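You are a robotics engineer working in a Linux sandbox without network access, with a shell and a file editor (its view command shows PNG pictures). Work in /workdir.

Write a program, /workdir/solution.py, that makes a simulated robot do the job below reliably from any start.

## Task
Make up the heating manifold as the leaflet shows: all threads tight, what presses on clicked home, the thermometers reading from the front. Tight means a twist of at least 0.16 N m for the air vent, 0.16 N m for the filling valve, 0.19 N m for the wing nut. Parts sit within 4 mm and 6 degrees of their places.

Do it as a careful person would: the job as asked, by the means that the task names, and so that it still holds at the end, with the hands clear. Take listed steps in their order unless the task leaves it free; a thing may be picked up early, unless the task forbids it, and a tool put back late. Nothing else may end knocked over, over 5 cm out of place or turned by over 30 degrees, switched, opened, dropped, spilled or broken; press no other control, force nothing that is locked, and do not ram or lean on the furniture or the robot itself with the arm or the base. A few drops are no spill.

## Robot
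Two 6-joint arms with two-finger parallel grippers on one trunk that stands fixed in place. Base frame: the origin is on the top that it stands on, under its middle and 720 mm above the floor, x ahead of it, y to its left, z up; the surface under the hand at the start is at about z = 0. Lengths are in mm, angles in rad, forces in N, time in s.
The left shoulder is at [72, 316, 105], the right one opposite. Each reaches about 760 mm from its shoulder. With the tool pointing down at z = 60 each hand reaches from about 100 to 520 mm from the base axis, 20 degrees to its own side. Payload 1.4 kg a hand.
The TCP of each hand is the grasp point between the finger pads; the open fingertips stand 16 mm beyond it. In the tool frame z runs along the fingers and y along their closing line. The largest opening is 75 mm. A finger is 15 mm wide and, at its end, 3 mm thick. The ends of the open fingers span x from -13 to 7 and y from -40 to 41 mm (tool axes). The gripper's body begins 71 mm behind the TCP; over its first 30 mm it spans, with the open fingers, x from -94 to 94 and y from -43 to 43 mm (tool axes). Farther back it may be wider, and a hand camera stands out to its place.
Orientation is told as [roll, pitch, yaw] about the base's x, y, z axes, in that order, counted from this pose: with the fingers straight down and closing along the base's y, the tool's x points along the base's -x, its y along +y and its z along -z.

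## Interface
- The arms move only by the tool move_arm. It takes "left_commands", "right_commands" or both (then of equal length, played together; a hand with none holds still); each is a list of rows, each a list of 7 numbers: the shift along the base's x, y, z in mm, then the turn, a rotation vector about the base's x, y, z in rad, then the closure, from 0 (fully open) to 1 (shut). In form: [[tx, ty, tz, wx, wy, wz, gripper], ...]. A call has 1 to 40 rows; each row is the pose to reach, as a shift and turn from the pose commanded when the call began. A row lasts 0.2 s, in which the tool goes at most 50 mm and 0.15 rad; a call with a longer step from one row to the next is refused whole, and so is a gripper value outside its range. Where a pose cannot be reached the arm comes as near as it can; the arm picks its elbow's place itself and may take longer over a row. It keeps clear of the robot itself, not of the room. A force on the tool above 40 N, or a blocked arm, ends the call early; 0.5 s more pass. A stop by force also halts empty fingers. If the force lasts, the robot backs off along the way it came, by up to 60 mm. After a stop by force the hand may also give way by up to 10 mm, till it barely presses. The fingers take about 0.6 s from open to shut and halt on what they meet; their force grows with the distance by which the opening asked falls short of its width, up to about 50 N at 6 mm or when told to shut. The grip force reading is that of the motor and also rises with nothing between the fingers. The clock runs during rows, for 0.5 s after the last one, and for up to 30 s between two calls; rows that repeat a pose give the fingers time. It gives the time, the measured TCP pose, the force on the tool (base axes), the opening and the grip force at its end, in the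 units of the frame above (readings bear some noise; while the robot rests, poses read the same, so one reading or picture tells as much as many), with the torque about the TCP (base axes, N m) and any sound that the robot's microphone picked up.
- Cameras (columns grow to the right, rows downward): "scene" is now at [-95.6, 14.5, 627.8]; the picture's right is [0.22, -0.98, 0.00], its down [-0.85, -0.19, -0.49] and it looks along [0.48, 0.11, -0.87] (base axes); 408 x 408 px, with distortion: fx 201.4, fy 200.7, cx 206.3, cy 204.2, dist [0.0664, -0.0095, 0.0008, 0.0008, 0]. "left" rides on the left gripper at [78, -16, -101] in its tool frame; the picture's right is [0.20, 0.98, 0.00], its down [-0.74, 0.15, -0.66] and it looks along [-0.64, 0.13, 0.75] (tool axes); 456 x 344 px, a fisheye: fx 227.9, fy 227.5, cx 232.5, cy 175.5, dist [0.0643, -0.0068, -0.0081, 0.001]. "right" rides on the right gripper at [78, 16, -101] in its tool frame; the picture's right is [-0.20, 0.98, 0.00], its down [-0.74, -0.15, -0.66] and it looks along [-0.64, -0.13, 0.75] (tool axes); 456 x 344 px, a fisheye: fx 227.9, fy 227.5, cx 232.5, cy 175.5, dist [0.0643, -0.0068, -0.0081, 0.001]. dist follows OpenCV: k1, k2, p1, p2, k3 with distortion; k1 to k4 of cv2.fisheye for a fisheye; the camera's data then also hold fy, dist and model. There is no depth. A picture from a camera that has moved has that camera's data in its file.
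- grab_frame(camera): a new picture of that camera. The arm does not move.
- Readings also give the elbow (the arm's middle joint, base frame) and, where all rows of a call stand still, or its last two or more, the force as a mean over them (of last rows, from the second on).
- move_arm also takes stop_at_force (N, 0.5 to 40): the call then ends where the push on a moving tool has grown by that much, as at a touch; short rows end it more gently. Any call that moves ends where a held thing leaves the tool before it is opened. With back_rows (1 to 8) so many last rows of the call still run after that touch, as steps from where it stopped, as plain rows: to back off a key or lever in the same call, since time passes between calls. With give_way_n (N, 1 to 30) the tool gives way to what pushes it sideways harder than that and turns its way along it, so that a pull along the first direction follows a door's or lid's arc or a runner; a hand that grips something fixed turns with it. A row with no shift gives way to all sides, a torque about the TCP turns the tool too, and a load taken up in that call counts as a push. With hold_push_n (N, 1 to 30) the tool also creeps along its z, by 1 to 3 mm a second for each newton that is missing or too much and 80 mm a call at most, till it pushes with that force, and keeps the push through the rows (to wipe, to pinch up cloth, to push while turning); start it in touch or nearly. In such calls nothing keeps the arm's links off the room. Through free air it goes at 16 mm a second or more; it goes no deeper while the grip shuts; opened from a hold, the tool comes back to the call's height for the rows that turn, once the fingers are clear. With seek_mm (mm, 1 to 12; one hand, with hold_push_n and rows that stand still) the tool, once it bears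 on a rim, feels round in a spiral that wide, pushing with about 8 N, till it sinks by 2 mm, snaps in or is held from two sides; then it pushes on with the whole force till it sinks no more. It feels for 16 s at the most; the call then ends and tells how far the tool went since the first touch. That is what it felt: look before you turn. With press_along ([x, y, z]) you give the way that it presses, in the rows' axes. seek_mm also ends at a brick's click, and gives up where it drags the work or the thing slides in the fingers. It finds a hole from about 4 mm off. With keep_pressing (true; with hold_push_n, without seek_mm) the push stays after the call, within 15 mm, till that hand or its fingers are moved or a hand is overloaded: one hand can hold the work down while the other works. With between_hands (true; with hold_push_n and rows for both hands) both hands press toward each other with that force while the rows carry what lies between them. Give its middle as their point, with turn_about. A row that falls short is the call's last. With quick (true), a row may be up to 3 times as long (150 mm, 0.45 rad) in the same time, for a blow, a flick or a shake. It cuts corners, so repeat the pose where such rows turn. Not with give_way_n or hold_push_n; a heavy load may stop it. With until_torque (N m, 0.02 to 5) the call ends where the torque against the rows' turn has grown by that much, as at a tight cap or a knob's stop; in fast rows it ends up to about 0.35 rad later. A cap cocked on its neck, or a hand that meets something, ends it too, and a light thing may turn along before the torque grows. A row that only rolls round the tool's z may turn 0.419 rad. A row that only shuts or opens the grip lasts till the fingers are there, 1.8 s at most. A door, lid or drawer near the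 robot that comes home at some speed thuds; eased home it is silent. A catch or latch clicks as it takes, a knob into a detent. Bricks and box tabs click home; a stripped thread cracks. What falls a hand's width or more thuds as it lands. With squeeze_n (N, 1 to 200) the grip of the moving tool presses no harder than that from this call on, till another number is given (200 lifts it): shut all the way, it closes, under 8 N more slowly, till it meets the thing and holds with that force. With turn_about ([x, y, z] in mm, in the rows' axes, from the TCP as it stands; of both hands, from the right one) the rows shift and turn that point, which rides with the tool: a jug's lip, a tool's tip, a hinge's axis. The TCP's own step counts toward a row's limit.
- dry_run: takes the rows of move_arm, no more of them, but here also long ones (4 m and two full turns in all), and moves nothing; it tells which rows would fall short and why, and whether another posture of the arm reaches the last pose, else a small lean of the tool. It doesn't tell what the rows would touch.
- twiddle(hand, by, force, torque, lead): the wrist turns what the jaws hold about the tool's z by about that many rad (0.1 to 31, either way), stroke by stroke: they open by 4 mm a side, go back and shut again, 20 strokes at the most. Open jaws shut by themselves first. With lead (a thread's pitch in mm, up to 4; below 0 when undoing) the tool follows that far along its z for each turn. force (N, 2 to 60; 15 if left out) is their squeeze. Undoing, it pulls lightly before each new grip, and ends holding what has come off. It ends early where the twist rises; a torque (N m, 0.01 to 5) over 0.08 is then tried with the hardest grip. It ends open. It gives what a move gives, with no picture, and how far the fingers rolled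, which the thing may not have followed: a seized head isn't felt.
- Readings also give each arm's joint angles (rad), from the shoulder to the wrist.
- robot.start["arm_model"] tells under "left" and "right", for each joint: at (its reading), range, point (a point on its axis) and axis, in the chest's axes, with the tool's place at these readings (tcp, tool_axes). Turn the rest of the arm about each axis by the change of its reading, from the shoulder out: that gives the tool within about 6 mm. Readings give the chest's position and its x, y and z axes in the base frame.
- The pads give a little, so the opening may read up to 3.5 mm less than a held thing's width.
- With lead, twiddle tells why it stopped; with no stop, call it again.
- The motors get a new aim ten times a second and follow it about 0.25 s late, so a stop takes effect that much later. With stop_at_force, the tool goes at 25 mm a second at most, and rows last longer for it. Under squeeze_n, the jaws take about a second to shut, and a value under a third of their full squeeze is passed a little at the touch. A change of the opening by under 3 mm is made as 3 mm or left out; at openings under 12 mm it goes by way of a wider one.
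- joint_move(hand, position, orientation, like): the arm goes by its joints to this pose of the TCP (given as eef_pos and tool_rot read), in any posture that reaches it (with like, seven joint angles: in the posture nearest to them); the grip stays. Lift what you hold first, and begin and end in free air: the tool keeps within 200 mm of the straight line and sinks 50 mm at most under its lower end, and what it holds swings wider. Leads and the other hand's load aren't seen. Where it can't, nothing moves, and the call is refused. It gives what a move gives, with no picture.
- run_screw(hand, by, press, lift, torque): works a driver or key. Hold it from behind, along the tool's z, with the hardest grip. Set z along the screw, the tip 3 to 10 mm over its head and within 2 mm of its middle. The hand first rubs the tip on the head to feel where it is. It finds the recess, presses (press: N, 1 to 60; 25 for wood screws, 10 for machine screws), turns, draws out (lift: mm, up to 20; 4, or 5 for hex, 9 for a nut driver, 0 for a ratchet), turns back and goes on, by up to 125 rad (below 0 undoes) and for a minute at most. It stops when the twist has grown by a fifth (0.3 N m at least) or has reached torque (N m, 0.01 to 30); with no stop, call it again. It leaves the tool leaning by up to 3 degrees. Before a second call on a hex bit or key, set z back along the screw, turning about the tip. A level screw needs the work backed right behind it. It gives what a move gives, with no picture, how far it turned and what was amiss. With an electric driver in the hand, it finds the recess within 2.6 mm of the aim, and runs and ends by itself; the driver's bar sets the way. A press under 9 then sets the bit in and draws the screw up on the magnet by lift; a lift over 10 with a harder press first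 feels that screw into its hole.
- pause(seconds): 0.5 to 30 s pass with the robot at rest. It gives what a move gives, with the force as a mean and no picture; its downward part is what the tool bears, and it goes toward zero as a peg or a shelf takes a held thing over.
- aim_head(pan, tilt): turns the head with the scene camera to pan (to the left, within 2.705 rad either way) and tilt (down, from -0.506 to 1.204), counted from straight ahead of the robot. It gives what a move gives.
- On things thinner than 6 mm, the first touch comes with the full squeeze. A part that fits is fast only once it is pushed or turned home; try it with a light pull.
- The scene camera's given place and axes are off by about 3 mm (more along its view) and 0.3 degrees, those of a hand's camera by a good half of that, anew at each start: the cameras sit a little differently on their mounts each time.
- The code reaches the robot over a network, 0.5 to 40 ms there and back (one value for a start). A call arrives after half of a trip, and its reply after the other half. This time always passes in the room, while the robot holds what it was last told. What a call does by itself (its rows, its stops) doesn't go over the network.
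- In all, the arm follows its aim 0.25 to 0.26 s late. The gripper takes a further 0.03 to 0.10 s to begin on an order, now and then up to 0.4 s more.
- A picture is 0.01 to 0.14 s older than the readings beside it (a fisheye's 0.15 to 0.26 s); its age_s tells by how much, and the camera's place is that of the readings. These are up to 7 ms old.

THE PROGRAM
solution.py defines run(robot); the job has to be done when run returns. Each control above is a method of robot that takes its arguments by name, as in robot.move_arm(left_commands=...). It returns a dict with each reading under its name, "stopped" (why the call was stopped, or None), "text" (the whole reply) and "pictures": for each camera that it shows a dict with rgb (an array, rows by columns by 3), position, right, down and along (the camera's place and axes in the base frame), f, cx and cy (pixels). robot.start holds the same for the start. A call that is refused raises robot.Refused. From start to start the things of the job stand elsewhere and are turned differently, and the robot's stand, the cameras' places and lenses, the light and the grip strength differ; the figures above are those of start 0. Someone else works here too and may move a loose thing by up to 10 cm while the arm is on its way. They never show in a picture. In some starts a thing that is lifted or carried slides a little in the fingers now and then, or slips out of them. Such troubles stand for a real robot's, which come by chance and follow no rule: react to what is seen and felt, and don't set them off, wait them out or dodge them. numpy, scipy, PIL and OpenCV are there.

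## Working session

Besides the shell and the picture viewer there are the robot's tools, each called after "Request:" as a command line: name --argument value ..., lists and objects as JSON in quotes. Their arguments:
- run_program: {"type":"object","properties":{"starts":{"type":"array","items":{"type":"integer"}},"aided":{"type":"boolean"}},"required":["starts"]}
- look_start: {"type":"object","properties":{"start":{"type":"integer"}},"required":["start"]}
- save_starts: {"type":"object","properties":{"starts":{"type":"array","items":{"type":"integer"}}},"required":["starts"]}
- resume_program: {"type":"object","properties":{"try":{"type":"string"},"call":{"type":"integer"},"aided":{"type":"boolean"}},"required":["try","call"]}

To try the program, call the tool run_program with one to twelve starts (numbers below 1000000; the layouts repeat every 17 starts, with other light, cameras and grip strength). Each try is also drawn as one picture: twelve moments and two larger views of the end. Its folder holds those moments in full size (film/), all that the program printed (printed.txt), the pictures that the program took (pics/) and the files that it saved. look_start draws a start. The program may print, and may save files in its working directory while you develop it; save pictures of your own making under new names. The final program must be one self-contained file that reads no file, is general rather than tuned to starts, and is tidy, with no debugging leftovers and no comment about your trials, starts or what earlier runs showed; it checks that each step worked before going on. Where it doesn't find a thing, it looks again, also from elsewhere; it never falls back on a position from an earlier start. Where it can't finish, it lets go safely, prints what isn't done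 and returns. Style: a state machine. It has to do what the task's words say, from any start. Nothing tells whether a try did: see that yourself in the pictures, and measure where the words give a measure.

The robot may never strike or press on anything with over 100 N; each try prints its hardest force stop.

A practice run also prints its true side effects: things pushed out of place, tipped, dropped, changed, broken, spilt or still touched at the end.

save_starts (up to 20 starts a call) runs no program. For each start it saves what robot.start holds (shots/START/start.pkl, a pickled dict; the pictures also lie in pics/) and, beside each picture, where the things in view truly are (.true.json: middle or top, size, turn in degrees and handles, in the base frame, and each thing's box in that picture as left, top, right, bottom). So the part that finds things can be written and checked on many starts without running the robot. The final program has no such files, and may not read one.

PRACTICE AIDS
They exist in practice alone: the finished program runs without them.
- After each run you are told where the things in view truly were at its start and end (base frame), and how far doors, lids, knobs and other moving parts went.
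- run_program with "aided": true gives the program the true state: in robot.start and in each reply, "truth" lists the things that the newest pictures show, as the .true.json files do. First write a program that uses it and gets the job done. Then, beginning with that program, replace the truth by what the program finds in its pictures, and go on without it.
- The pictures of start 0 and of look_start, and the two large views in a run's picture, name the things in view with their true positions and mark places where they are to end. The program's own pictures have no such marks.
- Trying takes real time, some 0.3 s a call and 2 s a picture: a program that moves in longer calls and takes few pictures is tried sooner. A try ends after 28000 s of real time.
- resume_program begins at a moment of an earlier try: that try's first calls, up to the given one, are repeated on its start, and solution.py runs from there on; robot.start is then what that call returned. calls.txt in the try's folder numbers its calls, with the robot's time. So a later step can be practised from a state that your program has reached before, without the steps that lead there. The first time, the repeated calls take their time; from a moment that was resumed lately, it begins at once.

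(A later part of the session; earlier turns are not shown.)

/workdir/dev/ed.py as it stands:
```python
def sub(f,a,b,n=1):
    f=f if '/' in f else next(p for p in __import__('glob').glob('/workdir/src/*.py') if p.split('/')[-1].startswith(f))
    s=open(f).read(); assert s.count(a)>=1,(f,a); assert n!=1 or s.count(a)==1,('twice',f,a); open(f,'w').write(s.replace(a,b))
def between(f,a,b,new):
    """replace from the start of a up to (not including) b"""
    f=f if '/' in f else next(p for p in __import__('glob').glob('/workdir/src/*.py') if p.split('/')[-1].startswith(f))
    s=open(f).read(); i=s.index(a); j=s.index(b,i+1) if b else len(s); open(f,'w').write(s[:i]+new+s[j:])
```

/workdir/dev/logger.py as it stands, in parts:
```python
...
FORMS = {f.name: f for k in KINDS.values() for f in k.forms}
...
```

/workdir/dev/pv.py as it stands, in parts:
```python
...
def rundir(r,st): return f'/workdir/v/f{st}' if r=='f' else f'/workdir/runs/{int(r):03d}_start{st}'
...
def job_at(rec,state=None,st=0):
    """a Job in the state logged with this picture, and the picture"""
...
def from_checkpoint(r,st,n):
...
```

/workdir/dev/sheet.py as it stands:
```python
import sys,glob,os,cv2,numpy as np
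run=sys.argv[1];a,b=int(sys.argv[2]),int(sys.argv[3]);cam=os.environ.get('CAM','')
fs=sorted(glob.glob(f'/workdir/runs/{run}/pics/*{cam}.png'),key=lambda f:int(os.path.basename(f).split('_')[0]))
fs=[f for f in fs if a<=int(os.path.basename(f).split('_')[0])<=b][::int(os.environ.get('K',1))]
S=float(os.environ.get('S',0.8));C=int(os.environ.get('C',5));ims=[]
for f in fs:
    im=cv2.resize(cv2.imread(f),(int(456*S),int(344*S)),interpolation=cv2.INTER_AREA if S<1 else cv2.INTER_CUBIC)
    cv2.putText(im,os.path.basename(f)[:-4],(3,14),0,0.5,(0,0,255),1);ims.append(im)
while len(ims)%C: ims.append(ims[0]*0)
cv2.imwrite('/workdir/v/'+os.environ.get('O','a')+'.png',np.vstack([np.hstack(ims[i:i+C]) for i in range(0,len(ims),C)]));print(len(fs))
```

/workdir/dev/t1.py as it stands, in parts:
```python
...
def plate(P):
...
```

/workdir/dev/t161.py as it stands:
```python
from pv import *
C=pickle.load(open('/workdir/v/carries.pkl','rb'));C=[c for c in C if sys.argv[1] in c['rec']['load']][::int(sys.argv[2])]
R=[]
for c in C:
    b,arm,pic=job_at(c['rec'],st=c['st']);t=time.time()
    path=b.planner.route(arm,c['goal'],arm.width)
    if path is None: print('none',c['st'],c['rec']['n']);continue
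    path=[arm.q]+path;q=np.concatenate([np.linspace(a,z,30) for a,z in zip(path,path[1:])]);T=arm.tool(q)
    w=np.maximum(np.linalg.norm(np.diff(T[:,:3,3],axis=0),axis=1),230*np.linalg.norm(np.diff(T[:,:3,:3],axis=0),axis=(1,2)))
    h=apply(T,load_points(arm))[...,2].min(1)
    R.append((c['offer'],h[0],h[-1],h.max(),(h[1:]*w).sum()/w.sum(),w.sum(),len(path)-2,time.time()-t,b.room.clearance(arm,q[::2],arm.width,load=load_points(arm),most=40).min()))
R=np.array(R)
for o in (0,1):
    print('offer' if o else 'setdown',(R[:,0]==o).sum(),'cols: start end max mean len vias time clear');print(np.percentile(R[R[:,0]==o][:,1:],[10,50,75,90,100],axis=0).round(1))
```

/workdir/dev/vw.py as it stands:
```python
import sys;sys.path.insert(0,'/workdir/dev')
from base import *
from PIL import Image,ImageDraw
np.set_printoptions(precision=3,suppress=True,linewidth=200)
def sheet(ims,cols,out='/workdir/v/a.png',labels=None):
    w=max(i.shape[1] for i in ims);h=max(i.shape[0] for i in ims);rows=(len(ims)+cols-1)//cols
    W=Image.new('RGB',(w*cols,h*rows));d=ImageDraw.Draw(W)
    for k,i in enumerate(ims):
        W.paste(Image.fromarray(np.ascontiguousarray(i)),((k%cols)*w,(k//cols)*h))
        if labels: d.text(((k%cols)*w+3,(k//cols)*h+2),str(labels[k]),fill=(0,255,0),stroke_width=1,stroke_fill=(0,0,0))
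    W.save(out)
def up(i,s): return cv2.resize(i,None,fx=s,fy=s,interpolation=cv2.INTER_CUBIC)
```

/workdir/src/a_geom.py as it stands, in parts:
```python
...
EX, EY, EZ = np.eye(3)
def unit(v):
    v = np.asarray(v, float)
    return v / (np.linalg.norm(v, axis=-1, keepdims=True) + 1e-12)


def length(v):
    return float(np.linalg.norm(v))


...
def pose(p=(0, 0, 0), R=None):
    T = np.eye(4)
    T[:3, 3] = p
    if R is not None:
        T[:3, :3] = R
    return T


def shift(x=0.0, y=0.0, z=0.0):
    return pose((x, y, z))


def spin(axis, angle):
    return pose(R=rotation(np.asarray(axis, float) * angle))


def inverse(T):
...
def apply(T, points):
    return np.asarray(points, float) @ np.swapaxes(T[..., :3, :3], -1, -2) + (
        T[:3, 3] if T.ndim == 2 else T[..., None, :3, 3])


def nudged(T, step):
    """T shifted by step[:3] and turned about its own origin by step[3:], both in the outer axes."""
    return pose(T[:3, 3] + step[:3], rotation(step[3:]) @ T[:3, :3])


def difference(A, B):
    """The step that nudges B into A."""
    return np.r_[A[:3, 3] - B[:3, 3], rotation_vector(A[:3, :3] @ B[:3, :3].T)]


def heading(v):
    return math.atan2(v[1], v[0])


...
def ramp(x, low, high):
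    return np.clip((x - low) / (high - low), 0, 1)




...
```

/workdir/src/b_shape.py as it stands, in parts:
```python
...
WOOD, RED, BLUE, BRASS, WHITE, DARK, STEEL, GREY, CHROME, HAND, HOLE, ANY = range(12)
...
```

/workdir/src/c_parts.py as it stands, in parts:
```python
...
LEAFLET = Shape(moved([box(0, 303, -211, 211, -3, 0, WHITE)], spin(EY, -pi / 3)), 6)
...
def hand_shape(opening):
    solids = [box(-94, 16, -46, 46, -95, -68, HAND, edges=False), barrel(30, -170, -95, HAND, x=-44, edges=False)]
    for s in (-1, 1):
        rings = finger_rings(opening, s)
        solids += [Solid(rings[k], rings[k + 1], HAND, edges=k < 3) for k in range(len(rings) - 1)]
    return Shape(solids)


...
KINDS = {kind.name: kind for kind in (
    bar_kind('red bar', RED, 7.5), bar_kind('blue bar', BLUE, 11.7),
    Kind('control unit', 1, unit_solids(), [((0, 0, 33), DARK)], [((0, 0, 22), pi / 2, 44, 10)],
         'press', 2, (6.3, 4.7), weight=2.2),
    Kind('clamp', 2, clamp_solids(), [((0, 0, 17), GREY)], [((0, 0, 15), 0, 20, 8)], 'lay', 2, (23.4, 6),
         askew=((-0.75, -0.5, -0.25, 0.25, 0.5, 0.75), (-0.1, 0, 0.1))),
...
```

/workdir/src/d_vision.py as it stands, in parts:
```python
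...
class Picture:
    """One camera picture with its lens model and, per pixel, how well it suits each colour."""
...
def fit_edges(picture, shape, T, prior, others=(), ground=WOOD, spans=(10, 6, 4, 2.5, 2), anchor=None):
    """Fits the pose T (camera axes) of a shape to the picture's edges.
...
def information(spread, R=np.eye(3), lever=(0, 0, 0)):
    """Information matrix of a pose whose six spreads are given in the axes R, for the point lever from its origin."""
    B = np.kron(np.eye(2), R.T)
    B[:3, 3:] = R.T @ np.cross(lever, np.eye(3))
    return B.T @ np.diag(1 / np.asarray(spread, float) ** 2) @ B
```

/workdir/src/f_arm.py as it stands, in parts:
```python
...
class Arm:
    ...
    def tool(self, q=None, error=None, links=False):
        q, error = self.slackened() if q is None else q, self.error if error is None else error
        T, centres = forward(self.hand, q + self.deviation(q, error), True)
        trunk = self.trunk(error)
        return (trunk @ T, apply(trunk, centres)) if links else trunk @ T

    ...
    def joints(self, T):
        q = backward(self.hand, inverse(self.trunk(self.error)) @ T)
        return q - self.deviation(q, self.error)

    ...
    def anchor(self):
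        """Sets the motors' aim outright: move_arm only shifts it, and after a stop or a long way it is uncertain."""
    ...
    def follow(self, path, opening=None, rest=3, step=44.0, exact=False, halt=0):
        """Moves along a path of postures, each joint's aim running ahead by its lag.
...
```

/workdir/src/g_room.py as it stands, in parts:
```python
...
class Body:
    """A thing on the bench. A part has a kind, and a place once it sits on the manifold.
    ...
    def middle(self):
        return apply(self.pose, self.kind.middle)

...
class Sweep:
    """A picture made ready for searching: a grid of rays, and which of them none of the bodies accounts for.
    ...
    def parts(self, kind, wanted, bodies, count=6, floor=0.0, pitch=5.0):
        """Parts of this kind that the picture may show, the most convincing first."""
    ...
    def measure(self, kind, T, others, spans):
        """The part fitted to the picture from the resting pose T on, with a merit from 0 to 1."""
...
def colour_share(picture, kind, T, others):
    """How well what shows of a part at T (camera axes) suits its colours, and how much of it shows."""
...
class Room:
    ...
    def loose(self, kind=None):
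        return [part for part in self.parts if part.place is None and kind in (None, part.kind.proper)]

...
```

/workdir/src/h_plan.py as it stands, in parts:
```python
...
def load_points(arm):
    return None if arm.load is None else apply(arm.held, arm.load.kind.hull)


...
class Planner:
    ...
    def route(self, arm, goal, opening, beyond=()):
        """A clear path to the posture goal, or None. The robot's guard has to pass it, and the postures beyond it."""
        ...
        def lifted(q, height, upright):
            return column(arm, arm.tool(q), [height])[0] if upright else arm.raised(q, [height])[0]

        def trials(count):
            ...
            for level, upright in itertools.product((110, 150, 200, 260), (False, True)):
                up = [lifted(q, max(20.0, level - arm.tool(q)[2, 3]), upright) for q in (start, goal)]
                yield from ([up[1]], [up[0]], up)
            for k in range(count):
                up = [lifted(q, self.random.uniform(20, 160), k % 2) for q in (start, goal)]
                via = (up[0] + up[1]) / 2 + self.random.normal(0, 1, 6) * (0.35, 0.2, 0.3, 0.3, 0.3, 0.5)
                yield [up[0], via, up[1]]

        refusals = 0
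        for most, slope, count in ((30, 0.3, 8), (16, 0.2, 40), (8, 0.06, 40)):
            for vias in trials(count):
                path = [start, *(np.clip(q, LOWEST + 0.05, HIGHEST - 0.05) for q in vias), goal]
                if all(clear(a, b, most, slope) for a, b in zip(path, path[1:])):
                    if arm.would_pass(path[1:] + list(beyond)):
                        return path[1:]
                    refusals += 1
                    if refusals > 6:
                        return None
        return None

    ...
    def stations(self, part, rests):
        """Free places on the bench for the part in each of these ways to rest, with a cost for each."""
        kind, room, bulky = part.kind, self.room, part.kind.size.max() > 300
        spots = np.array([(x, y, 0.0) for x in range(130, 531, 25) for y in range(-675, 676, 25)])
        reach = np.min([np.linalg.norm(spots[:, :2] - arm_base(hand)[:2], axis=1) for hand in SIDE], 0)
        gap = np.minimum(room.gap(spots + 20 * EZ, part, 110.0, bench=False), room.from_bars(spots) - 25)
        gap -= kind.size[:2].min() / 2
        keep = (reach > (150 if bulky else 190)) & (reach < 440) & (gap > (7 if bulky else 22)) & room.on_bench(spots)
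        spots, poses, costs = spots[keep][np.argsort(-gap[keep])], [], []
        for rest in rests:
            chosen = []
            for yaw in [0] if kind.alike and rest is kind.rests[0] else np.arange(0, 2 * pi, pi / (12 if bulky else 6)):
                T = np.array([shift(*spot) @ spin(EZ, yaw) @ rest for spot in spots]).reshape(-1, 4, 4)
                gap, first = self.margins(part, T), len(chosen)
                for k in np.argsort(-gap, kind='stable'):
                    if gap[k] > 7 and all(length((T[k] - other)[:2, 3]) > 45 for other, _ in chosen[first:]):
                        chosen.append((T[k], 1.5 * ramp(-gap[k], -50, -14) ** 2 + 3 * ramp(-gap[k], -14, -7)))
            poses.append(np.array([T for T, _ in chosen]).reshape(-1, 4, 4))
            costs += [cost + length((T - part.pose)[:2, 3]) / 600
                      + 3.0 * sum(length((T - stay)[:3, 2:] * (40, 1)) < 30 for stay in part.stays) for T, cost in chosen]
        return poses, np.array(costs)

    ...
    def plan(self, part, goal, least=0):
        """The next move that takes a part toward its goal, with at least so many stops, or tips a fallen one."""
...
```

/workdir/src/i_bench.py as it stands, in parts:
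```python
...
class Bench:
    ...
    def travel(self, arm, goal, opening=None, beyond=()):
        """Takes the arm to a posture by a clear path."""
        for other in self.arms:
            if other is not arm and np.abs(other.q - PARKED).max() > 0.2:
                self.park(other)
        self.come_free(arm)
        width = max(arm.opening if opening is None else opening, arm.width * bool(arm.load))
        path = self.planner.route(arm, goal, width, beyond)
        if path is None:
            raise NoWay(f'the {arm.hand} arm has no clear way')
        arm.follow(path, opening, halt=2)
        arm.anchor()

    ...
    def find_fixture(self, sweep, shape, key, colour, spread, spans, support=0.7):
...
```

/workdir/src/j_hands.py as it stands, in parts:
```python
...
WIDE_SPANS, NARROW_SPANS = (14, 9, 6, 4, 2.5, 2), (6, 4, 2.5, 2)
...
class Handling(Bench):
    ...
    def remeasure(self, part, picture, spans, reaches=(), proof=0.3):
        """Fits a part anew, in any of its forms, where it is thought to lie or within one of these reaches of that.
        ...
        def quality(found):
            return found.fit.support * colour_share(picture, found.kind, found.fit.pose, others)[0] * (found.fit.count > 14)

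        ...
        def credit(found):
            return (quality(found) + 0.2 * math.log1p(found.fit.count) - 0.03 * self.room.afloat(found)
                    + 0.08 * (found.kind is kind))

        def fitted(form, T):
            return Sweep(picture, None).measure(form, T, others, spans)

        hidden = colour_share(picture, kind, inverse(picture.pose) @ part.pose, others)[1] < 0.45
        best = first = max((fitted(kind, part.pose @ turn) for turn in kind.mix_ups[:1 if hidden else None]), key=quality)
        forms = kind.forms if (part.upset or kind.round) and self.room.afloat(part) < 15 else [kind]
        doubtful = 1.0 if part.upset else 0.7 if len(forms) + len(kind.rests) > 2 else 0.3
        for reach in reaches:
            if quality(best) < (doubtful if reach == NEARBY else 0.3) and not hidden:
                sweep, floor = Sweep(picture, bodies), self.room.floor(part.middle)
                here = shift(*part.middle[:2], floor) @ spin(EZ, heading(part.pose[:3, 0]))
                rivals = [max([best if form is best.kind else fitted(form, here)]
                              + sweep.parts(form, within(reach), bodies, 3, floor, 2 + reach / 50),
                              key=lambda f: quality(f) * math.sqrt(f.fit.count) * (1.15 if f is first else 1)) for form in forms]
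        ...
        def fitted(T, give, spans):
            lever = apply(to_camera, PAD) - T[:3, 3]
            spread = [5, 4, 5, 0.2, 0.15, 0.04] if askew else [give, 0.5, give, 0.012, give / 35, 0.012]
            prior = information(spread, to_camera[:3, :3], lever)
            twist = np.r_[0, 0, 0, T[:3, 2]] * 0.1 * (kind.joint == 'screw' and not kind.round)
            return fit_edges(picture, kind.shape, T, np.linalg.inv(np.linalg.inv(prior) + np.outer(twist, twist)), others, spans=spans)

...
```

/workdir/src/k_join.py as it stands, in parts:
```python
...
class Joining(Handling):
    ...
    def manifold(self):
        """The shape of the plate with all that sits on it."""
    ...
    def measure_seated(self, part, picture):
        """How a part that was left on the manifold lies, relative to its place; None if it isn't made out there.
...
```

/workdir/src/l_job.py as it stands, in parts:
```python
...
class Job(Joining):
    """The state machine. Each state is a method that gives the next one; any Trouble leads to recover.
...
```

View /workdir/v/a.png

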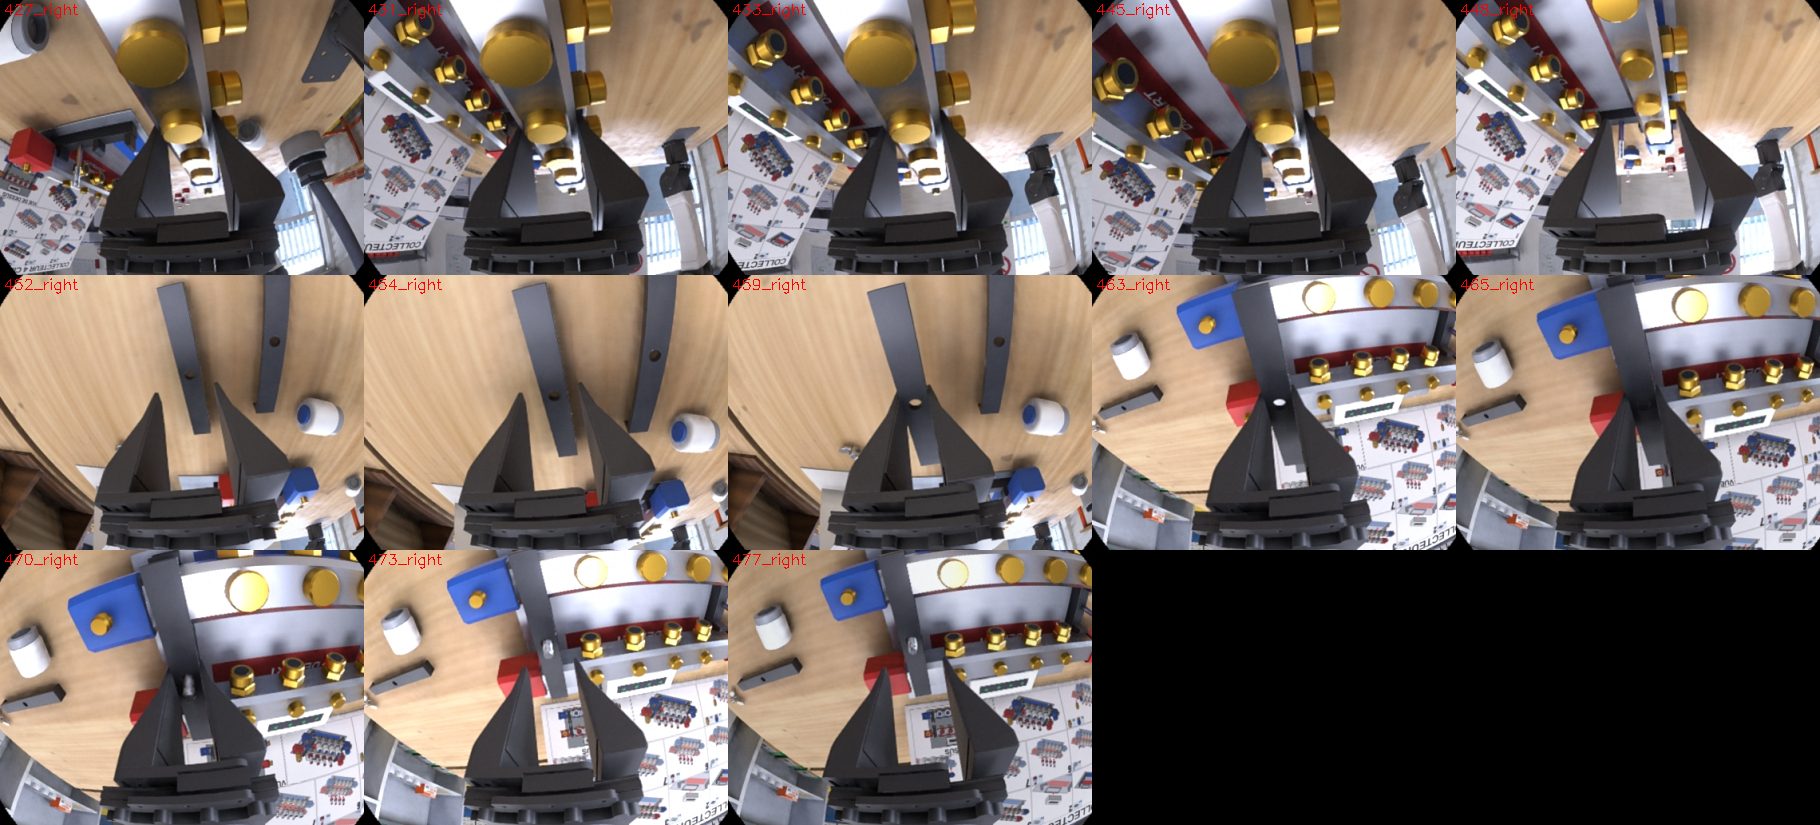

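```bash
cd /workdir/dev && grep -n "can't have got back" ../src/k_join.py && grep -n "certain" ../src/j_hands.py && cat > tp.py <<'E'
"""pictures of tidy runs"""
from pv import *
def raw(st,n,hand,width,r=24):
    f=rundir(r,st)+f'/pics/{n:03d}_{hand}';d=json.load(open(f+'.json'));d['rgb']=cv2.imread(f+'.png')[...,::-1]
    s0=pickle.load(open(f'/workdir/shots/{st%17}/start.pkl','rb'));b=Job(type('R',(),dict(start=s0,Refused=KeyError)))
    arm=next(a for a in b.arms if a.hand==hand);p=Picture(d);p.arm=arm;p.opening=arm.width=width;p.hand=[(hand_shape(round(width)),inverse(arm.mount))]
    b.calibrated=b.surveyed=True
    return b,arm,p
def mount(b,labels,x,y):
    b.room.plate=Body(b.plate,shift(x,y,0))
    for pl in b.places:
        if pl.label in labels:
            p=Body(pl.kind.shape,pl.pose(b.room.plate),pl.kind,0.9);p.place=pl;pl.part=p;pl.done=pl.fast=True;b.room.parts.append(p)
def align(b,p):
    T=inverse(p.pose)@b.room.plate.pose
    fits=[fit_edges(p,b.manifold(),S,information([20]*3+[0.1]*3),p.hand,anchor=T,spans=(20,14,10,6,4,2.5,2)) for S in [spin(a,0.06)@T for a in (EX,-EX,EY,-EY)]+[T]+[T@shift(*s) for s in np.r_[np.eye(3),-np.eye(3)]*10]]
    f=max(fits,key=lambda f:f.count);p.pose=b.room.plate.pose@inverse(f.pose);return f.support,f.count
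E
cat > t162.py <<'E'
from tp import *
import tk
tk.log=lambda *a: print('  ',*[np.round(x,2) if not isinstance(x,(str,list)) else x for x in a]) if 'seated' in a[0] or 'remeas' in a[0] else 0
for st,n,hand,lab,w in ((92,473,'right','right clamp',35),(92,477,'right','right clamp',42),(104,761,'right','left clamp',35),(104,767,'left','left clamp',42),(104,725,'right','right clamp',35)):
    b,arm,p=raw(st,n,hand,w);mount(b,['control unit','red bar','blue bar','right clamp',lab],400,-50);print(st,n,align(b,p))
    pl=next(x for x in b.places if x.label==lab);pl.seen=pl.pose(b.room.plate)
    for fast in (False,True):
        pl.fast=fast;T=b.measure_seated(pl.part,p);print('   fast',fast,None if T is None else difference(T,np.eye(4)))
    b.remeasure(pl.part,p,WIDE_SPANS)
E
python3 t162.py
```

```text
304:        One that was in its seat when the fingers opened can't have got back onto the rim.
112:        certain = part.place.threaded if part.place else kind.joint == 'lay' and self.room.afloat(part) > 15
113:        if not (self.locate(part, arm.look()) or self.room.doubted(part) or certain):
92 473 (np.float64(0.7993086589526722), 639.7780029014841)
      seated clamp sup 0.57 n 36.97 off [-0.07  0.04 -0.09  0.01  0.01  0.02]
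   fast False [-0.07   0.044 -0.093  0.008  0.01   0.016]
      seated clamp sup 0.57 n 36.97 off [-0.07  0.04 -0.09  0.01  0.01  0.02]
   fast True [-0.07   0.044 -0.093  0.008  0.01   0.016]Traceback (most recent call last):
    return bound(*args, **kwds)
numpy._core._exceptions._UFuncOutputCastingError: Cannot cast ufunc 'multiply' output from dtype('float64') to dtype('bool') with casting rule 'same_kind'

During handling of the above exception, another exception occurred:

Traceback (most recent call last):
  File "/workdir/dev/t162.py", line 9, in <module>
    b.remeasure(pl.part,p,WIDE_SPANS)
    ~~~~~~~~~~~^^^^^^^^^^^^^^^^^^^^^^
  File "/workdir/src/j_hands.py", line 57, in remeasure
    log('   remeasure', kind.name, 'q', quality(best), 'first', quality(first), 'hidden', hidden, 'n', best.fit.count, 'moved', difference(best.pose, part.pose))
    ~~~^^^^^^^^^^^^^^^^^^^^^^^^^^^^^^^^^^^^^^^^^^^^^^^^^^^^^^^^^^^^^^^^^^^^^^^^^^^^^^^^^^^^^^^^^^^^^^^^^^^^^^^^^^^^^^^^^^^^^^^^^^^^^^^^^^^^^^^^^^^^^^^^^^^^^^^^^^
  File "/workdir/dev/t162.py", line 3, in <lambda>
    tk.log=lambda *a: print('  ',*[np.round(x,2) if not isinstance(x,(str,list)) else x for x in a]) if 'seated' in a[0] or 'remeas' in a[0] else 0
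                                   ~~~~~~~~^^^^^
numpy._core._exceptions._UFuncOutputCastingError: Cannot cast ufunc 'multiply' output from dtype('float64') to dtype('bool') with casting rule 'same_kind'
```

```bash
cd /workdir/dev && cat > t162.py <<'E'
from tp import *
import tk
LAST=[]
tk.log=lambda *a: LAST.append(a) if 'seated' in a[0] or 'remeas' in a[0] else 0
rng=np.random.default_rng(0)
for st,n,hand,lab,w in ((92,473,'right','right clamp',35),(92,477,'right','right clamp',42),(104,761,'right','left clamp',35),(104,767,'left','left clamp',42),(104,725,'right','right clamp',35)):
    b,arm,p=raw(st,n,hand,w);mount(b,['control unit','red bar','blue bar','right clamp',lab],400,-50);print(st,n,np.round(align(b,p),2))
    pl=next(x for x in b.places if x.label==lab);pl.seen=pl.pose(b.room.plate);H=p.hand[0];P0=p.pose
    for fast in (False,True):
        out=[]
        for k in range(8):
            p.hand=[(H[0],nudged(H[1],rng.normal(0,1,6)*[1.5,1.5,1.5,0,0,0]))];p.pose=nudged(P0,rng.normal(0,1,6)*[1,1,1,.005,.005,.005]);pl.turn=pl.kind.turns[k%2];pl.part.pose=pl.pose(b.room.plate)@pl.turn
            pl.fast=fast;T=b.measure_seated(pl.part,p);out.append('%s(%.2f z%.0f)'%('None' if T is None else 'ok' if length(T[:3,3])<4.5 and length(difference(T,np.eye(4))[3:])<0.1 else 'BAD',LAST[-1][3],LAST[-1][-1][2]))
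        print('   fast',fast,' '.join(out))
    b.remeasure(pl.part,p,WIDE_SPANS);print('   q',round(LAST[-1][3],2),LAST[-1][-1])
E
python3 t162.py
```

```text
92 473 [  0.8  639.78]
   fast False ok(0.56 z-0) ok(0.54 z-0) ok(0.57 z-0) ok(0.54 z-0) ok(0.55 z-0) ok(0.56 z-0) ok(0.53 z-0) ok(0.56 z-0)
   fast True ok(0.56 z-0) ok(0.57 z-0) ok(0.57 z-0) ok(0.56 z-0) ok(0.53 z-0) ok(0.55 z-0) ok(0.55 z-0) ok(0.55 z-0)
   q 0.48 [ 2.426  0.208 -0.087  0.     0.     0.008]
92 477 [  0.8 609.4]
   fast False ok(0.50 z0) ok(0.46 z1) ok(0.49 z1) ok(0.47 z1) ok(0.46 z1) ok(0.46 z1) ok(0.47 z1) ok(0.48 z1)
   fast True ok(0.47 z1) ok(0.49 z1) ok(0.47 z1) ok(0.49 z1) ok(0.46 z1) ok(0.47 z1) ok(0.50 z1) ok(0.46 z1)
   q 0.49 [ 3.005  0.018 -0.343 -0.     0.002  0.025]
104 761 [  0.66 594.21]
   fast False BAD(0.48 z5) BAD(0.48 z5) BAD(0.47 z5) BAD(0.48 z5) None(0.35 z25) BAD(0.49 z5) BAD(0.48 z5) BAD(0.48 z5)
   fast True None(0.48 z5) None(0.48 z5) None(0.49 z5) None(0.48 z5) None(0.48 z5) None(0.47 z5) None(0.28 z4) None(0.48 z5)
   q 0.35 [-2.035  3.305 -0.025 -0.    -0.     0.004]
104 767 [  0.67 617.61]
   fast False ok(0.41 z0) ok(0.41 z0) ok(0.41 z0) ok(0.41 z0) ok(0.41 z0) ok(0.41 z0) ok(0.41 z0) ok(0.42 z0)
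   fast True ok(0.41 z0) ok(0.41 z0) ok(0.42 z0) ok(0.42 z0) ok(0.41 z0) ok(0.42 z0) ok(0.41 z0) ok(0.42 z0)
   q 0.32 [ 2.326  0.962 -0.005 -0.    -0.    -0.011]
104 725 [  0.69 532.74]
   fast False ok(0.59 z1) ok(0.59 z1) ok(0.60 z1) ok(0.59 z1) ok(0.59 z1) ok(0.60 z1) ok(0.59 z1) ok(0.59 z1)
   fast True ok(0.59 z1) ok(0.59 z1) ok(0.59 z1) ok(0.58 z1) ok(0.59 z1) ok(0.59 z1) ok(0.59 z1) ok(0.59 z1)
   q 0.52 [-3.008 -0.728  0.3    0.     0.004 -0.012]
```

```bash
cd /workdir && PYTHONPATH=dev python3 - <<'E'
from ed import *
sub('h','''        refusals = 0
        for most, slope, count in ((30, 0.3, 8), (16, 0.2, 40), (8, 0.06, 40)):
            for vias in trials(count):
''','''        def exposure(vias):
            path = np.array([start, *vias, goal])
            heights = arm.tool(np.linspace(path[:-1], path[1:], 5))[..., 2, 3]
            return (heights ** 3).mean(0) @ (np.abs(np.diff(path, axis=0)) @ swing)

        def low_trials():
            """Ways that climb late and little, so that a load that slips does not fall hard and roll far."""
            ways, (first, last) = list(trials(0)), arm.tool(np.array([start, goal]))[:, 2, 3]
            for share, cruise, over in itertools.product((0.85, 0.7, 0.55, 0.35), (0, 28), (20, 45, 70)):
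                via = start + share * (goal - start)
                off, low, high, top = (lifted(q, z - arm.tool(q)[2, 3], False) for q, z in (
                    (start, first + cruise), (via, first + cruise), (via, last + over), (goal, last + over)))
                ways += [[off] * (cruise > 0) + rest for rest in ([low, top], [low, high, top])]
            return sorted(ways, key=exposure)

        refusals, rounds = 0, [(30, 0.3, trials(8)), (16, 0.2, trials(40)), (8, 0.06, trials(40))]
        if arm.load is not None and arm.load.kind.round:
            rounds.insert(0, (21, 0.25, low_trials()))
        for most, slope, ways in rounds:
            for vias in ways:
''')
sub('i','''        """Takes the arm to a posture by a clear path."""''','''        """Takes the arm to a posture by a clear path; slowly, with a load that could roll away if it slipped."""''')
sub('i','''        arm.follow(path, opening, halt=2)
        arm.anchor()''','''        arm.follow(path, opening, step=18.0 if arm.load is not None and arm.load.kind.round else 44.0, halt=2)
        arm.anchor()''')
sub('h','''        """Free places on the bench for the part in each of these ways to rest, with a cost for each."""''',
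'''        """Free places on the bench for the part in each of these ways to rest, with a cost for each.

        A part that can roll is best kept near the middle of the bench.
        """''')
sub('h','''            costs += [cost + length((T - part.pose)[:2, 3]) / 600
''','''            costs += [cost + length((T - part.pose)[:2, 3]) / 600
                      + 2.0 * kind.round * ramp(length((T - room.plate.pose)[:2, 3]), 280, 520)
''')
E
cd dev && time python3 t161.py actuator 2
```

```text
setdown 64 cols: start end max mean len vias time clear
[[  39.3   23.    40.8   29.5  272.5    0.     0.2   16. ]
 [  43.    27.1   46.8   33.1  693.8    2.     0.2   22.5]
 [  44.5   28.4   49.9   37.9  795.2    2.     0.3   24.7]
 [  46.4   29.7   96.3   68.8  929.7    2.     0.5   28.5]
 [  49.9   31.3  167.   105.9 1012.1    4.     1.    30.5]]
offer 39 cols: start end max mean len vias time clear
[[  39.8   82.9  112.6   85.6  417.4    1.     0.5    4. ]
 [  43.9   87.   132.9  102.2  619.4    2.     0.9    5. ]
 [  44.9   88.3  163.2  115.1  762.8    3.     1.1   15.1]
 [  45.4   89.6  165.   144.8  842.5    3.     1.2   22. ]
 [  46.3   92.3  223.3  151.4 1052.3    4.     3.2   25. ]]
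real	1m1.327s
user	0m59.062s
sys	0m0.232s
```

```bash
cd /workdir/dev && cat > t163.py <<'E'
from tp import *
import tk
F=FORMS['control unit on its side']
for n,w in ((568,55),(570,55),(584,55),(586,55),(621,55),(623,55),(636,55),(638,55)):
    b,arm,p=raw(113,n,'right',w);b.room.plate=Body(b.plate,shift(398,-150,0))
    f=Sweep(p,[]).parts(F,lambda q:np.linalg.norm(q-p.pose[:3,3],axis=1)<300,[],3)
    if not f: print(n,'none');continue
    out=[]
    for turn in F.mix_ups:
        g=Sweep(p,None).measure(F,f[0].pose@turn,p.hand,WIDE_SPANS);out.append('%.2f*%.2f n%d yaw %.2f'%(g.fit.support,colour_share(p,F,g.fit.pose,p.hand)[0],g.fit.count,heading(g.pose[:3,0])))
    print(n,f[0].middle.round(),out)
# who sees the far actuator
K=KINDS['actuator'];X=np.array([708,-431,20.])
for f in sorted(glob.glob(rundir(24,113)+'/pics/*right.json'),key=lambda f:int(os.path.basename(f).split('_')[0])):
    d=json.load(open(f));n=int(os.path.basename(f).split('_')[0]);v=X-d['position']
    if d['position'][2]>185 and length(v)<480 and unit(v)@d['along']>0.6: print(n,round(length(v)),end='; ')
E
python3 t163.py
```

```text
568 [ 228. -139.   19.] ['0.69*0.91 n76 yaw -0.14', '0.76*0.78 n64 yaw 3.01']
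570 [ 312. -209.   22.] ['0.59*0.50 n102 yaw 0.02', '0.22*0.42 n58 yaw -3.13']
584 [ 374. -209.   29.] ['0.69*0.69 n96 yaw -0.00', '0.47*0.53 n103 yaw 3.14']
586 none
621 [ 171. -516.   24.] ['0.92*1.00 n109 yaw -2.10', '0.90*0.99 n111 yaw 1.04']
623 none
636 [ 199. -532.   21.] ['0.50*0.90 n45 yaw -2.11', '0.47*0.83 n40 yaw 1.04']
638 [ 176. -517.   22.] ['0.94*1.00 n58 yaw -2.10', '0.92*0.99 n57 yaw 1.04']
0 464; 48 467; 62 476; 67 331; 72 285; 235 468; 239 348; 257 357; 314 345; 318 316; 322 392; 828 472; 830 463; 839 469; 1200 440; 1204 311; 1247 373; 2324 314; 2328 314; 2332 318; 2336 317; 2340 317; 2345 317; 2349 317; 2353 317; 2357 317; 2361 317; 2365 317; 2369 301; 2373 314; 2377 293; 2381 284; 2385 315; 2389 343; 2393 295; 2401 294; 2405 287; 2409 357; 2413 301; 2417 370; 2421 320; 2425 316; 2433 293; 
```

```bash
cd /workdir/dev && cat > t164.py <<'E'
from pv import *
C=pickle.load(open('/workdir/v/carries.pkl','rb'));C=[c for c in C if 'actuator' in c['rec']['load'] and c['offer']][::6]
for c in C:
    b,arm,pic=job_at(c['rec'],st=c['st'])
    path=[arm.q]+b.planner.route(arm,c['goal'],arm.width);o=b.room.plate.pose[:3,3]
    q=np.concatenate([np.linspace(a,z,4)[1:] for a,z in zip(path,path[1:])]);T=arm.tool(q)
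    print(c['st'],[(arm.tool(p)[:3,3]-o).round().astype(int).tolist() for p in path],'dq',(path[-1]-path[0]).round(1),'h',apply(T,load_points(arm))[...,2].min(1).round().astype(int))
E
python3 t164.py; grep -h "PLAN actuator" ../runs/02[0-3]_start{28,62,79,96}/log.txt 2>/dev/null | grep "\[[67][0-9][0-9] " | cut -c1-140
```

```text
69 [[-78, -367, 82], [2, -240, 82], [2, -240, 162], [-62, 76, 163], [-62, 75, 119]] dq [ 1.3  0.7 -1.   0.4  0.   0.5] h [ 49  49  47  73  98 125 132 132 126 111  97  83]
70 [[46, -430, 77], [46, -430, 105], [52, -286, 105], [-58, -75, 164], [-58, -75, 120]] dq [ 1.  -0.4  0.3  0.1  0.   0.4] h [ 52  61  70  71  71  71  93 113 129 115 101  87]
74 [[-96, -272, 81], [-96, -272, 110], [-58, 76, 145], [-58, 76, 125]] dq [ 1.   0.8 -1.1  0.4 -0.1 -0.3] h [ 53  62  72 106 118 108 102  95  89]
75 [[-95, -449, 81], [-95, -448, 110], [-16, -313, 109], [-17, -313, 148], [-57, -25, 148], [-56, -25, 127]] dq [ 1.3  0.1 -0.4  0.3  0.   1. ] h [ 54  63  72  73  73  73  86  98 111 113 112 111 104  98  91]
77 [[-131, -347, 81], [-131, -347, 110], [-39, -237, 109], [-40, -237, 144], [-61, 74, 143], [-60, 74, 122]] dq [ 1.4  0.6 -0.9  0.3 -0.1 -0.6] h [ 54  63  72  75  75  73  84  95 106 112 113 107 100  93  87]
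79 [[-52, -352, 75], [-53, -352, 151], [-57, -26, 151], [-57, -25, 125]] dq [ 1.1 -0.2  0.1  0.2 -0.2 -1.3] h [ 63  88 113 112 112 113 105  97  89]
84 [[-56, -374, 80], [10, -236, 79], [9, -235, 169], [-58, 76, 169], [-57, 76, 123]] dq [ 1.2  0.5 -0.9  0.5  0.3  1.2] h [ 46  46  45  74 103 132 137 138 133 117 102  87]
100 [[44, -321, 79], [-57, -29, 200], [-57, -29, 121]] dq [ 0.9 -0.5  0.4  0.1 -0.1 -0.9] h [ 89 130 164 138 112  86]
86 [[-75, -365, 79], [2, -238, 79], [2, -238, 158], [-62, 72, 159], [-62, 72, 115]] dq [ 1.3  0.6 -0.9  0.5  0.   0.5] h [ 45  46  44  69  95 120 127 128 122 107  93  79]
87 [[53, -423, 72], [62, -266, 72], [61, -267, 163], [-58, -30, 164], [-57, -30, 119]] dq [ 1.1 -0.3  0.3  0.1 -0.1 -1. ] h [ 40  40  40  70  99 129 130 130 129 114 100  86]
90 [[-159, -283, 80], [-160, -283, 150], [-57, 76, 121]] dq [-0.9 -0.7  0.9  0.  -0.1 -1.2] h [ 66  89 112 111 103  84]
94 [[-119, -326, 80], [-59, -23, 202], [-58, -23, 125]] dq [ 0.9  0.3 -0.5  0.4  0.2  2.4] h [ 80 120 164 139 114  90]
96 [[-150, -377, 76], [-41, -253, 76], [-41, -254, 144], [-59, 76, 143], [-59, 76, 123]] dq [ 1.5  0.3 -0.5  0.3 -0.1 -0.6] h [ 42  42  41  63  85 107 110 110 108 101  95  88]
97 [[-21, -453, 78], [-56, -76, 149], [-57, -76, 121]] dq [ 1.  -0.6  0.7 -0.   0.1  0.7] h [ 81 105 113 104  95  86]
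99 [[-214, -108, 76], [-54, 29, 150], [-53, 30, 117]] dq [-0.4 -0.2  0.2  0.  -0.  -0.2] h [ 66  90 113 102  92  81]
2811 1812 PLAN actuator 3 [713 -426 16.4] merit 0.868 right cost 24.43539 final False tilt 0.841
2513 2080 PLAN actuator 3 [707 -433 18.8] merit 0.612 right cost 24.27458 final False tilt 0.848
2688 2075 PLAN actuator 3 [705 -433 20.9] merit 0.775 right cost 24.333246 final False tilt 0.85
```

```bash
cd /workdir && PYTHONPATH=dev python3 - <<'E'
from ed import *
sub('h','''            for share, cruise, over in itertools.product((0.85, 0.7, 0.55, 0.35), (0, 28), (20, 45, 70)):
                via = start + share * (goal - start)
''','''            turns = [start + share * (goal - start) for share in (0.8, 0.6, 0.4)]
            turns += [arm.joints(shift(x=-back) @ arm.tool(goal)) for back in (85, 115, 150)]
            for via, cruise, over in itertools.product(turns, (0, 28), (20, 45, 70)):
''')
sub('h','''(21, 0.25, low_trials())''','''(23, 0.25, low_trials())''')
sub('j','''        best = first = max((fitted(kind, part.pose @ turn) for turn in kind.mix_ups[:1 if hidden else None]), key=quality)
''','''        fits = [fitted(kind, part.pose @ turn) for turn in kind.mix_ups[:1 if hidden else None]]
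        best = first = max(fits, key=lambda f: quality(f) * (1.25 if f is fits[0] and kind is not kind.proper else 1))
''')
E
grep -n "^def backward" -A32 src/e_kin.py; grep -n "^def leeway" -A6 src/e_kin.py;grep -n "^LOWEST\|^HIGHEST" src/e_kin.py; cd dev; python3 t161.py actuator 2 | tail -6; ls ../runs/023_start96/ck* | tr '\n' ' ' | sed 's/[^ ]*ck_//g'; grep -n "PLAN actuator" ../runs/023_start96/log.txt | cut -c1-130
```

```text
37:def backward(hand, T):
38-    """Joint angles for tool poses (..., 4, 4); a pose out of reach gives an elbow angle beyond its range."""
39-    side, x, z = SIDE[hand], T[..., :3, 0], T[..., :3, 2]
40-    w = T[..., :3, 3] - TOOL * z - TOOL_OFFSET * x - arm_base(hand)
41-    turn = np.arctan2(w[..., 1], w[..., 0])
42-    c, s = np.cos(turn), np.sin(turn)
43-    swing = np.arcsin(np.clip(c * z[..., 1] - s * z[..., 0], -1, 1))
44-    pitch = np.arctan2(c * z[..., 0] + s * z[..., 1], z[..., 2]) % (2 * pi)
45-    u, v = np.hypot(w[..., 0], w[..., 1]) - 20 - WRIST * np.sin(pitch), w[..., 2] - WRIST * np.cos(pitch)
46-    bend = np.arccos(np.clip((u * u + v * v - UPPER_ARM ** 2 - FOREARM ** 2) / (2 * UPPER_ARM * FOREARM), -1, 1))
47-    lift = np.arctan2(u, v) - np.arctan2(FOREARM * np.sin(bend), UPPER_ARM + FOREARM * np.cos(bend))
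48-    x0 = np.stack([np.cos(pitch) * c, np.cos(pitch) * s, -np.sin(pitch)], -1)
49-    roll = np.arctan2((x * np.cross(z, x0)).sum(-1), (x * x0).sum(-1))
50-    return np.stack([side * turn, lift, bend + CRANK, pitch - lift - bend - CRANK, pi / 2 - side * swing, side * roll], -1)
51-
52-
53-def leeway(q):
54-    """How far the nearest joint is from the end of its range."""
55-    return np.minimum(q - LOWEST, HIGHEST - q).min(-1)
56-
57-
58-def refined(hand, q, T, spread):
59-    """The joint angles that best suit two rounded readings: the angles q, good to this spread, and the tool pose T."""
60-    scale = np.repeat([0.05, 0.0004], 3)
61-    J = jacobian(hand, q) / scale[:, None]
62-    return q + np.linalg.solve(J.T @ J + np.eye(6) / spread ** 2, J.T @ (difference(T, forward(hand, q)) / scale))
63-
64-
65-def jacobian(hand, q):
66-    """Shift of the TCP and turn of the tool for a unit step of each joint."""
67-    T = forward(hand, q + np.vstack([np.zeros(6), np.eye(6) * 1e-5]))
68-    return np.array([difference(step, T[0]) for step in T[1:]]).T / 1e-5
53:def leeway(q):
54-    """How far the nearest joint is from the end of its range."""
55-    return np.minimum(q - LOWEST, HIGHEST - q).min(-1)
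56-
57-
58-def refined(hand, q, T, spread):
59-    """The joint angles that best suit two rounded readings: the angles q, good to this spread, and the tool pose T."""
5:LOWEST = np.array([-2.583, -1.535, 0.30, -1.535, 0.035, -2.059])
6:HIGHEST = np.array([3.019, 2.059, 3.054, 1.535, 3.106, 2.059])
offer 39 cols: start end max mean len vias time clear
[[  39.8   82.9  109.    86.   417.4    1.     0.7    4. ]
 [  43.9   87.   141.8  109.7  667.5    2.     1.3    5. ]
 [  44.9   88.3  164.5  139.8  767.     3.     1.8   16.4]
 [  45.4   89.6  222.7  144.8  891.2    3.2    2.    22. ]
 [  46.3   92.3  226.5  151.4 1095.3    4.     2.9   25. ]]
0280.bin 0381.bin 0409.bin 0438.bin 0462.bin 0496.bin 1041.bin 1463.bin 1496.bin 1557.bin 1621.bin 1682.bin 2075.bin 2187.bin 2241.bin 2279.bin 2339.bin 2573.bin 2748.bin 938:2412 1639 PLAN actuator 1 [251 -526 21.4] merit 0.925 right cost 0.08118303 final True tilt 0.133
990:2480 1700 PLAN actuator 2 [260 -632 16.6] merit 0.876 right cost 9.120245 final False tilt 0.591
1000:2491 1719 PLAN actuator 2 [133 -214 20.3] merit 0.865 left cost 9.851981 final False tilt 0.706
1008:2514 1781 PLAN actuator 2 [134 -215 21.1] merit 0.865 right cost 12.010639 final False tilt 0.362
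1021:2525 1834 PLAN actuator 2 [134 -215 21.1] merit 0.865 right cost 12.064215 final False tilt 0.296
1028:2538 1894 PLAN actuator 2 [134 -215 21.1] merit 0.865 right cost 20.935707 final False tilt 0.475
1041:2538 1956 PLAN actuator 2 [134 -215 21.1] merit 0.865 right cost 20.00708 final False tilt 0.504
1052:2594 2015 PLAN actuator 2 [195 -148 21.3] merit 0.935 right cost 6.3037686 final False tilt 0.672
1065:2635 2044 PLAN actuator 2 [207 -177 25.6] merit 0.961 right cost 0.07667586 final True tilt 0.119
1103:2688 2075 PLAN actuator 3 [705 -433 20.9] merit 0.775 right cost 24.333246 final False tilt 0.85
1115:2718 2094 PLAN actuator 3 [406 -470 17.1] merit 0.775 right cost 8.135447 final False tilt 0.394
1129:2750 2114 PLAN actuator 3 [402 -473 24.5] merit 0.922 right cost 0.07967888 final True tilt 0.131
1142:2772 2132 PLAN actuator 3 [302 -639 20.3] merit 0.717 right cost 6.3853517 final False tilt 0.664
1156:2809 2155 PLAN actuator 3 [251 -598 20.9] merit 0.885 right cost 0.0812576 final True tilt 0.131
1196:2857 2187 PLAN actuator 4 [517 -532 20.3] merit 0.591 right cost 8.379608 final False tilt 0.795
1210:2892 2208 PLAN actuator 4 [452 -473 21.3] merit 0.864 right cost 0.07874842 final True tilt 0.128
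```

```bash
cd /workdir && PYTHONPATH=dev python3 - <<'E'
from ed import *
sub('h','''            rounds.insert(0, (23, 0.25, low_trials()))''','''            rounds[0] = 19, 0.2, low_trials()''')
E
cd dev; (python3 t161.py actuator 2 > /tmp/a.txt &) ; cat > t165.py <<'E'
from pv import *
b=from_checkpoint(23,96,2075);p=next(p for p in b.room.loose(KINDS['actuator']) if p.middle[0]>690);T0=p.pose;pl=next(x for x in b.places if not x.done and x.kind is p.kind)
print(p.middle,heading(T0[:3,2]),b.room.leaflet.pose[:3,3],heading(b.room.leaflet.pose[:3,0]))
for d in ((0,0),(4,0),(8,0),(12,0),(16,0),(3,8),(3,16)):
    p.pose=shift(*d)@T0;m=b.planner.plan(p,pl.pose(b.room.plate))
    print(d,m and (round(m.cost,1),m.arm.joints(p.pose@p.kind.grasps[m.number]).round(2),p.kind.loose[m.number]),flush=True)
E
python3 t165.py; sleep 20; cat /tmp/a.txt; python3 - <<'E'
import pickle
s=pickle.load(open('/workdir/shots/0/start.pkl','rb'));m=s['arm_model']['right'];print([j['range'] for j in (m['joints'] if 'joints' in m else m.values()) if isinstance(j,dict) and 'range' in j])
E
sed -n 1,12p ../src/e_kin.py
```

```text
[ 705.218 -432.54    20.866] 1.0670095840926592 [ 579.112 -152.386    0.   ] 0.06883325723173533
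(0, 0) (np.float32(24.8), array([-0.23,  1.15,  0.63,  0.54,  1.45,  0.02]), np.True_)
(4, 0) (np.float32(24.3), array([-0.18,  1.15,  0.62,  0.54,  1.68,  0.22]), np.True_)
(8, 0) (np.float32(24.6), array([-0.18,  1.2 ,  0.53,  0.58,  1.68,  0.22]), np.True_)
(12, 0) (np.float32(26.7), array([-0.18,  1.27,  0.38,  0.66,  1.68,  0.22]), np.True_)
(16, 0) None
(3, 8) (np.float32(24.8), array([-0.17,  1.13,  0.67,  0.51,  1.69,  0.23]), np.True_)
(3, 16) None
[]


# ----------------------------------------------------------------------------------------- kinematics

LOWEST = np.array([-2.583, -1.535, 0.30, -1.535, 0.035, -2.059])
HIGHEST = np.array([3.019, 2.059, 3.054, 1.535, 3.106, 2.059])
UPPER_ARM, FOREARM, CRANK = 264.0, math.hypot(245, 60), math.atan2(60, 245)
WRIST, WRIST_MOTOR, TOOL, TOOL_OFFSET, CHEST = 74.0, 80.0, 166.2, 44.0, 105.1


def arm_base(hand):
    return np.array([60.0, -300.0 * SIDE[hand], CHEST])
```

```bash
cd /workdir/dev; cat > t166.py <<'E'
from tp import *
for r,st in ((24,113),(23,96),(22,79),(24,114),(24,89)):
    s0=pickle.load(open(f'/workdir/shots/{st%17}/start.pkl','rb'));b=Job(type('R',(),dict(start=s0,Refused=KeyError)));out=[]
    for f in sorted(glob.glob(rundir(r,st)+'/pics/0*scene.json'))[1:4]:
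        d=json.load(open(f));d['rgb']=cv2.imread(f[:-4]+'png')[...,::-1];sw=Sweep(Picture(d),[])
        L=b.find_fixture(sw, LEAFLET, (10, 0, 17), WHITE,[25, 25, 2, 0.005, 0.02, 0.1], (10, 7, 5, 3, 2))
        out.append(L and (L.pose[:2,3].round(),round(heading(L.pose[:3,0]),3)))
    print(st,out)
E
python3 t166.py; cat /tmp/a.txt; cd ..; CAM=right S=0.7 C=5 K=3 python3 dev/sheet.py 024_start113 2320 2440; grep -n "^LEAFLET" -A3 src/*.py
```

```text
113 [(array([ 593., -156.]), 0.06), (array([ 590., -153.]), 0.054), (array([ 593., -161.]), 0.065)]
96 [(array([ 579., -152.]), 0.069), None, (array([ 591., -153.]), 0.053)]
79 []
114 [(array([ 611., -135.]), 0.026), (array([ 603., -137.]), 0.031), (array([ 620., -135.]), 0.022)]
89 [(array([ 611., -160.]), 0.018), (array([ 611., -160.]), 0.017), (array([ 612., -161.]), 0.019)]
setdown 64 cols: start end max mean len vias time clear
[[  39.3   23.    40.8   28.4  272.5    0.     0.2   16. ]
 [  43.    27.1   46.4   33.1  695.3    2.     0.3   21.5]
 [  44.5   28.4   48.8   36.3  812.3    2.     0.3   25.4]
 [  46.4   29.7   90.5   66.8  902.6    2.     0.6   28.8]
 [  49.9   31.3  167.   105.9 1012.3    4.     1.1   30.5]]
offer 39 cols: start end max mean len vias time clear
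[[  39.8   82.9  107.4   80.   408.9    1.     0.6    4. ]
 [  43.9   87.   127.   105.5  623.3    2.     1.2    5. ]
 [  44.9   88.3  159.9  111.9  767.     3.     1.6   14.9]
 [  45.4   89.6  164.1  141.7  845.     3.     1.8   22. ]
 [  46.3   92.3  226.5  150.6 1095.3    4.     2.6   25. ]]
10
src/c_parts.py:89:LEAFLET = Shape(moved([box(0, 303, -211, 211, -3, 0, WHITE)], spin(EY, -pi / 3)), 6)
src/c_parts.py-90-
src/c_parts.py-91-
src/c_parts.py-92-def grasp(point, azimuth, tilt, depth, roll=0.0):
```

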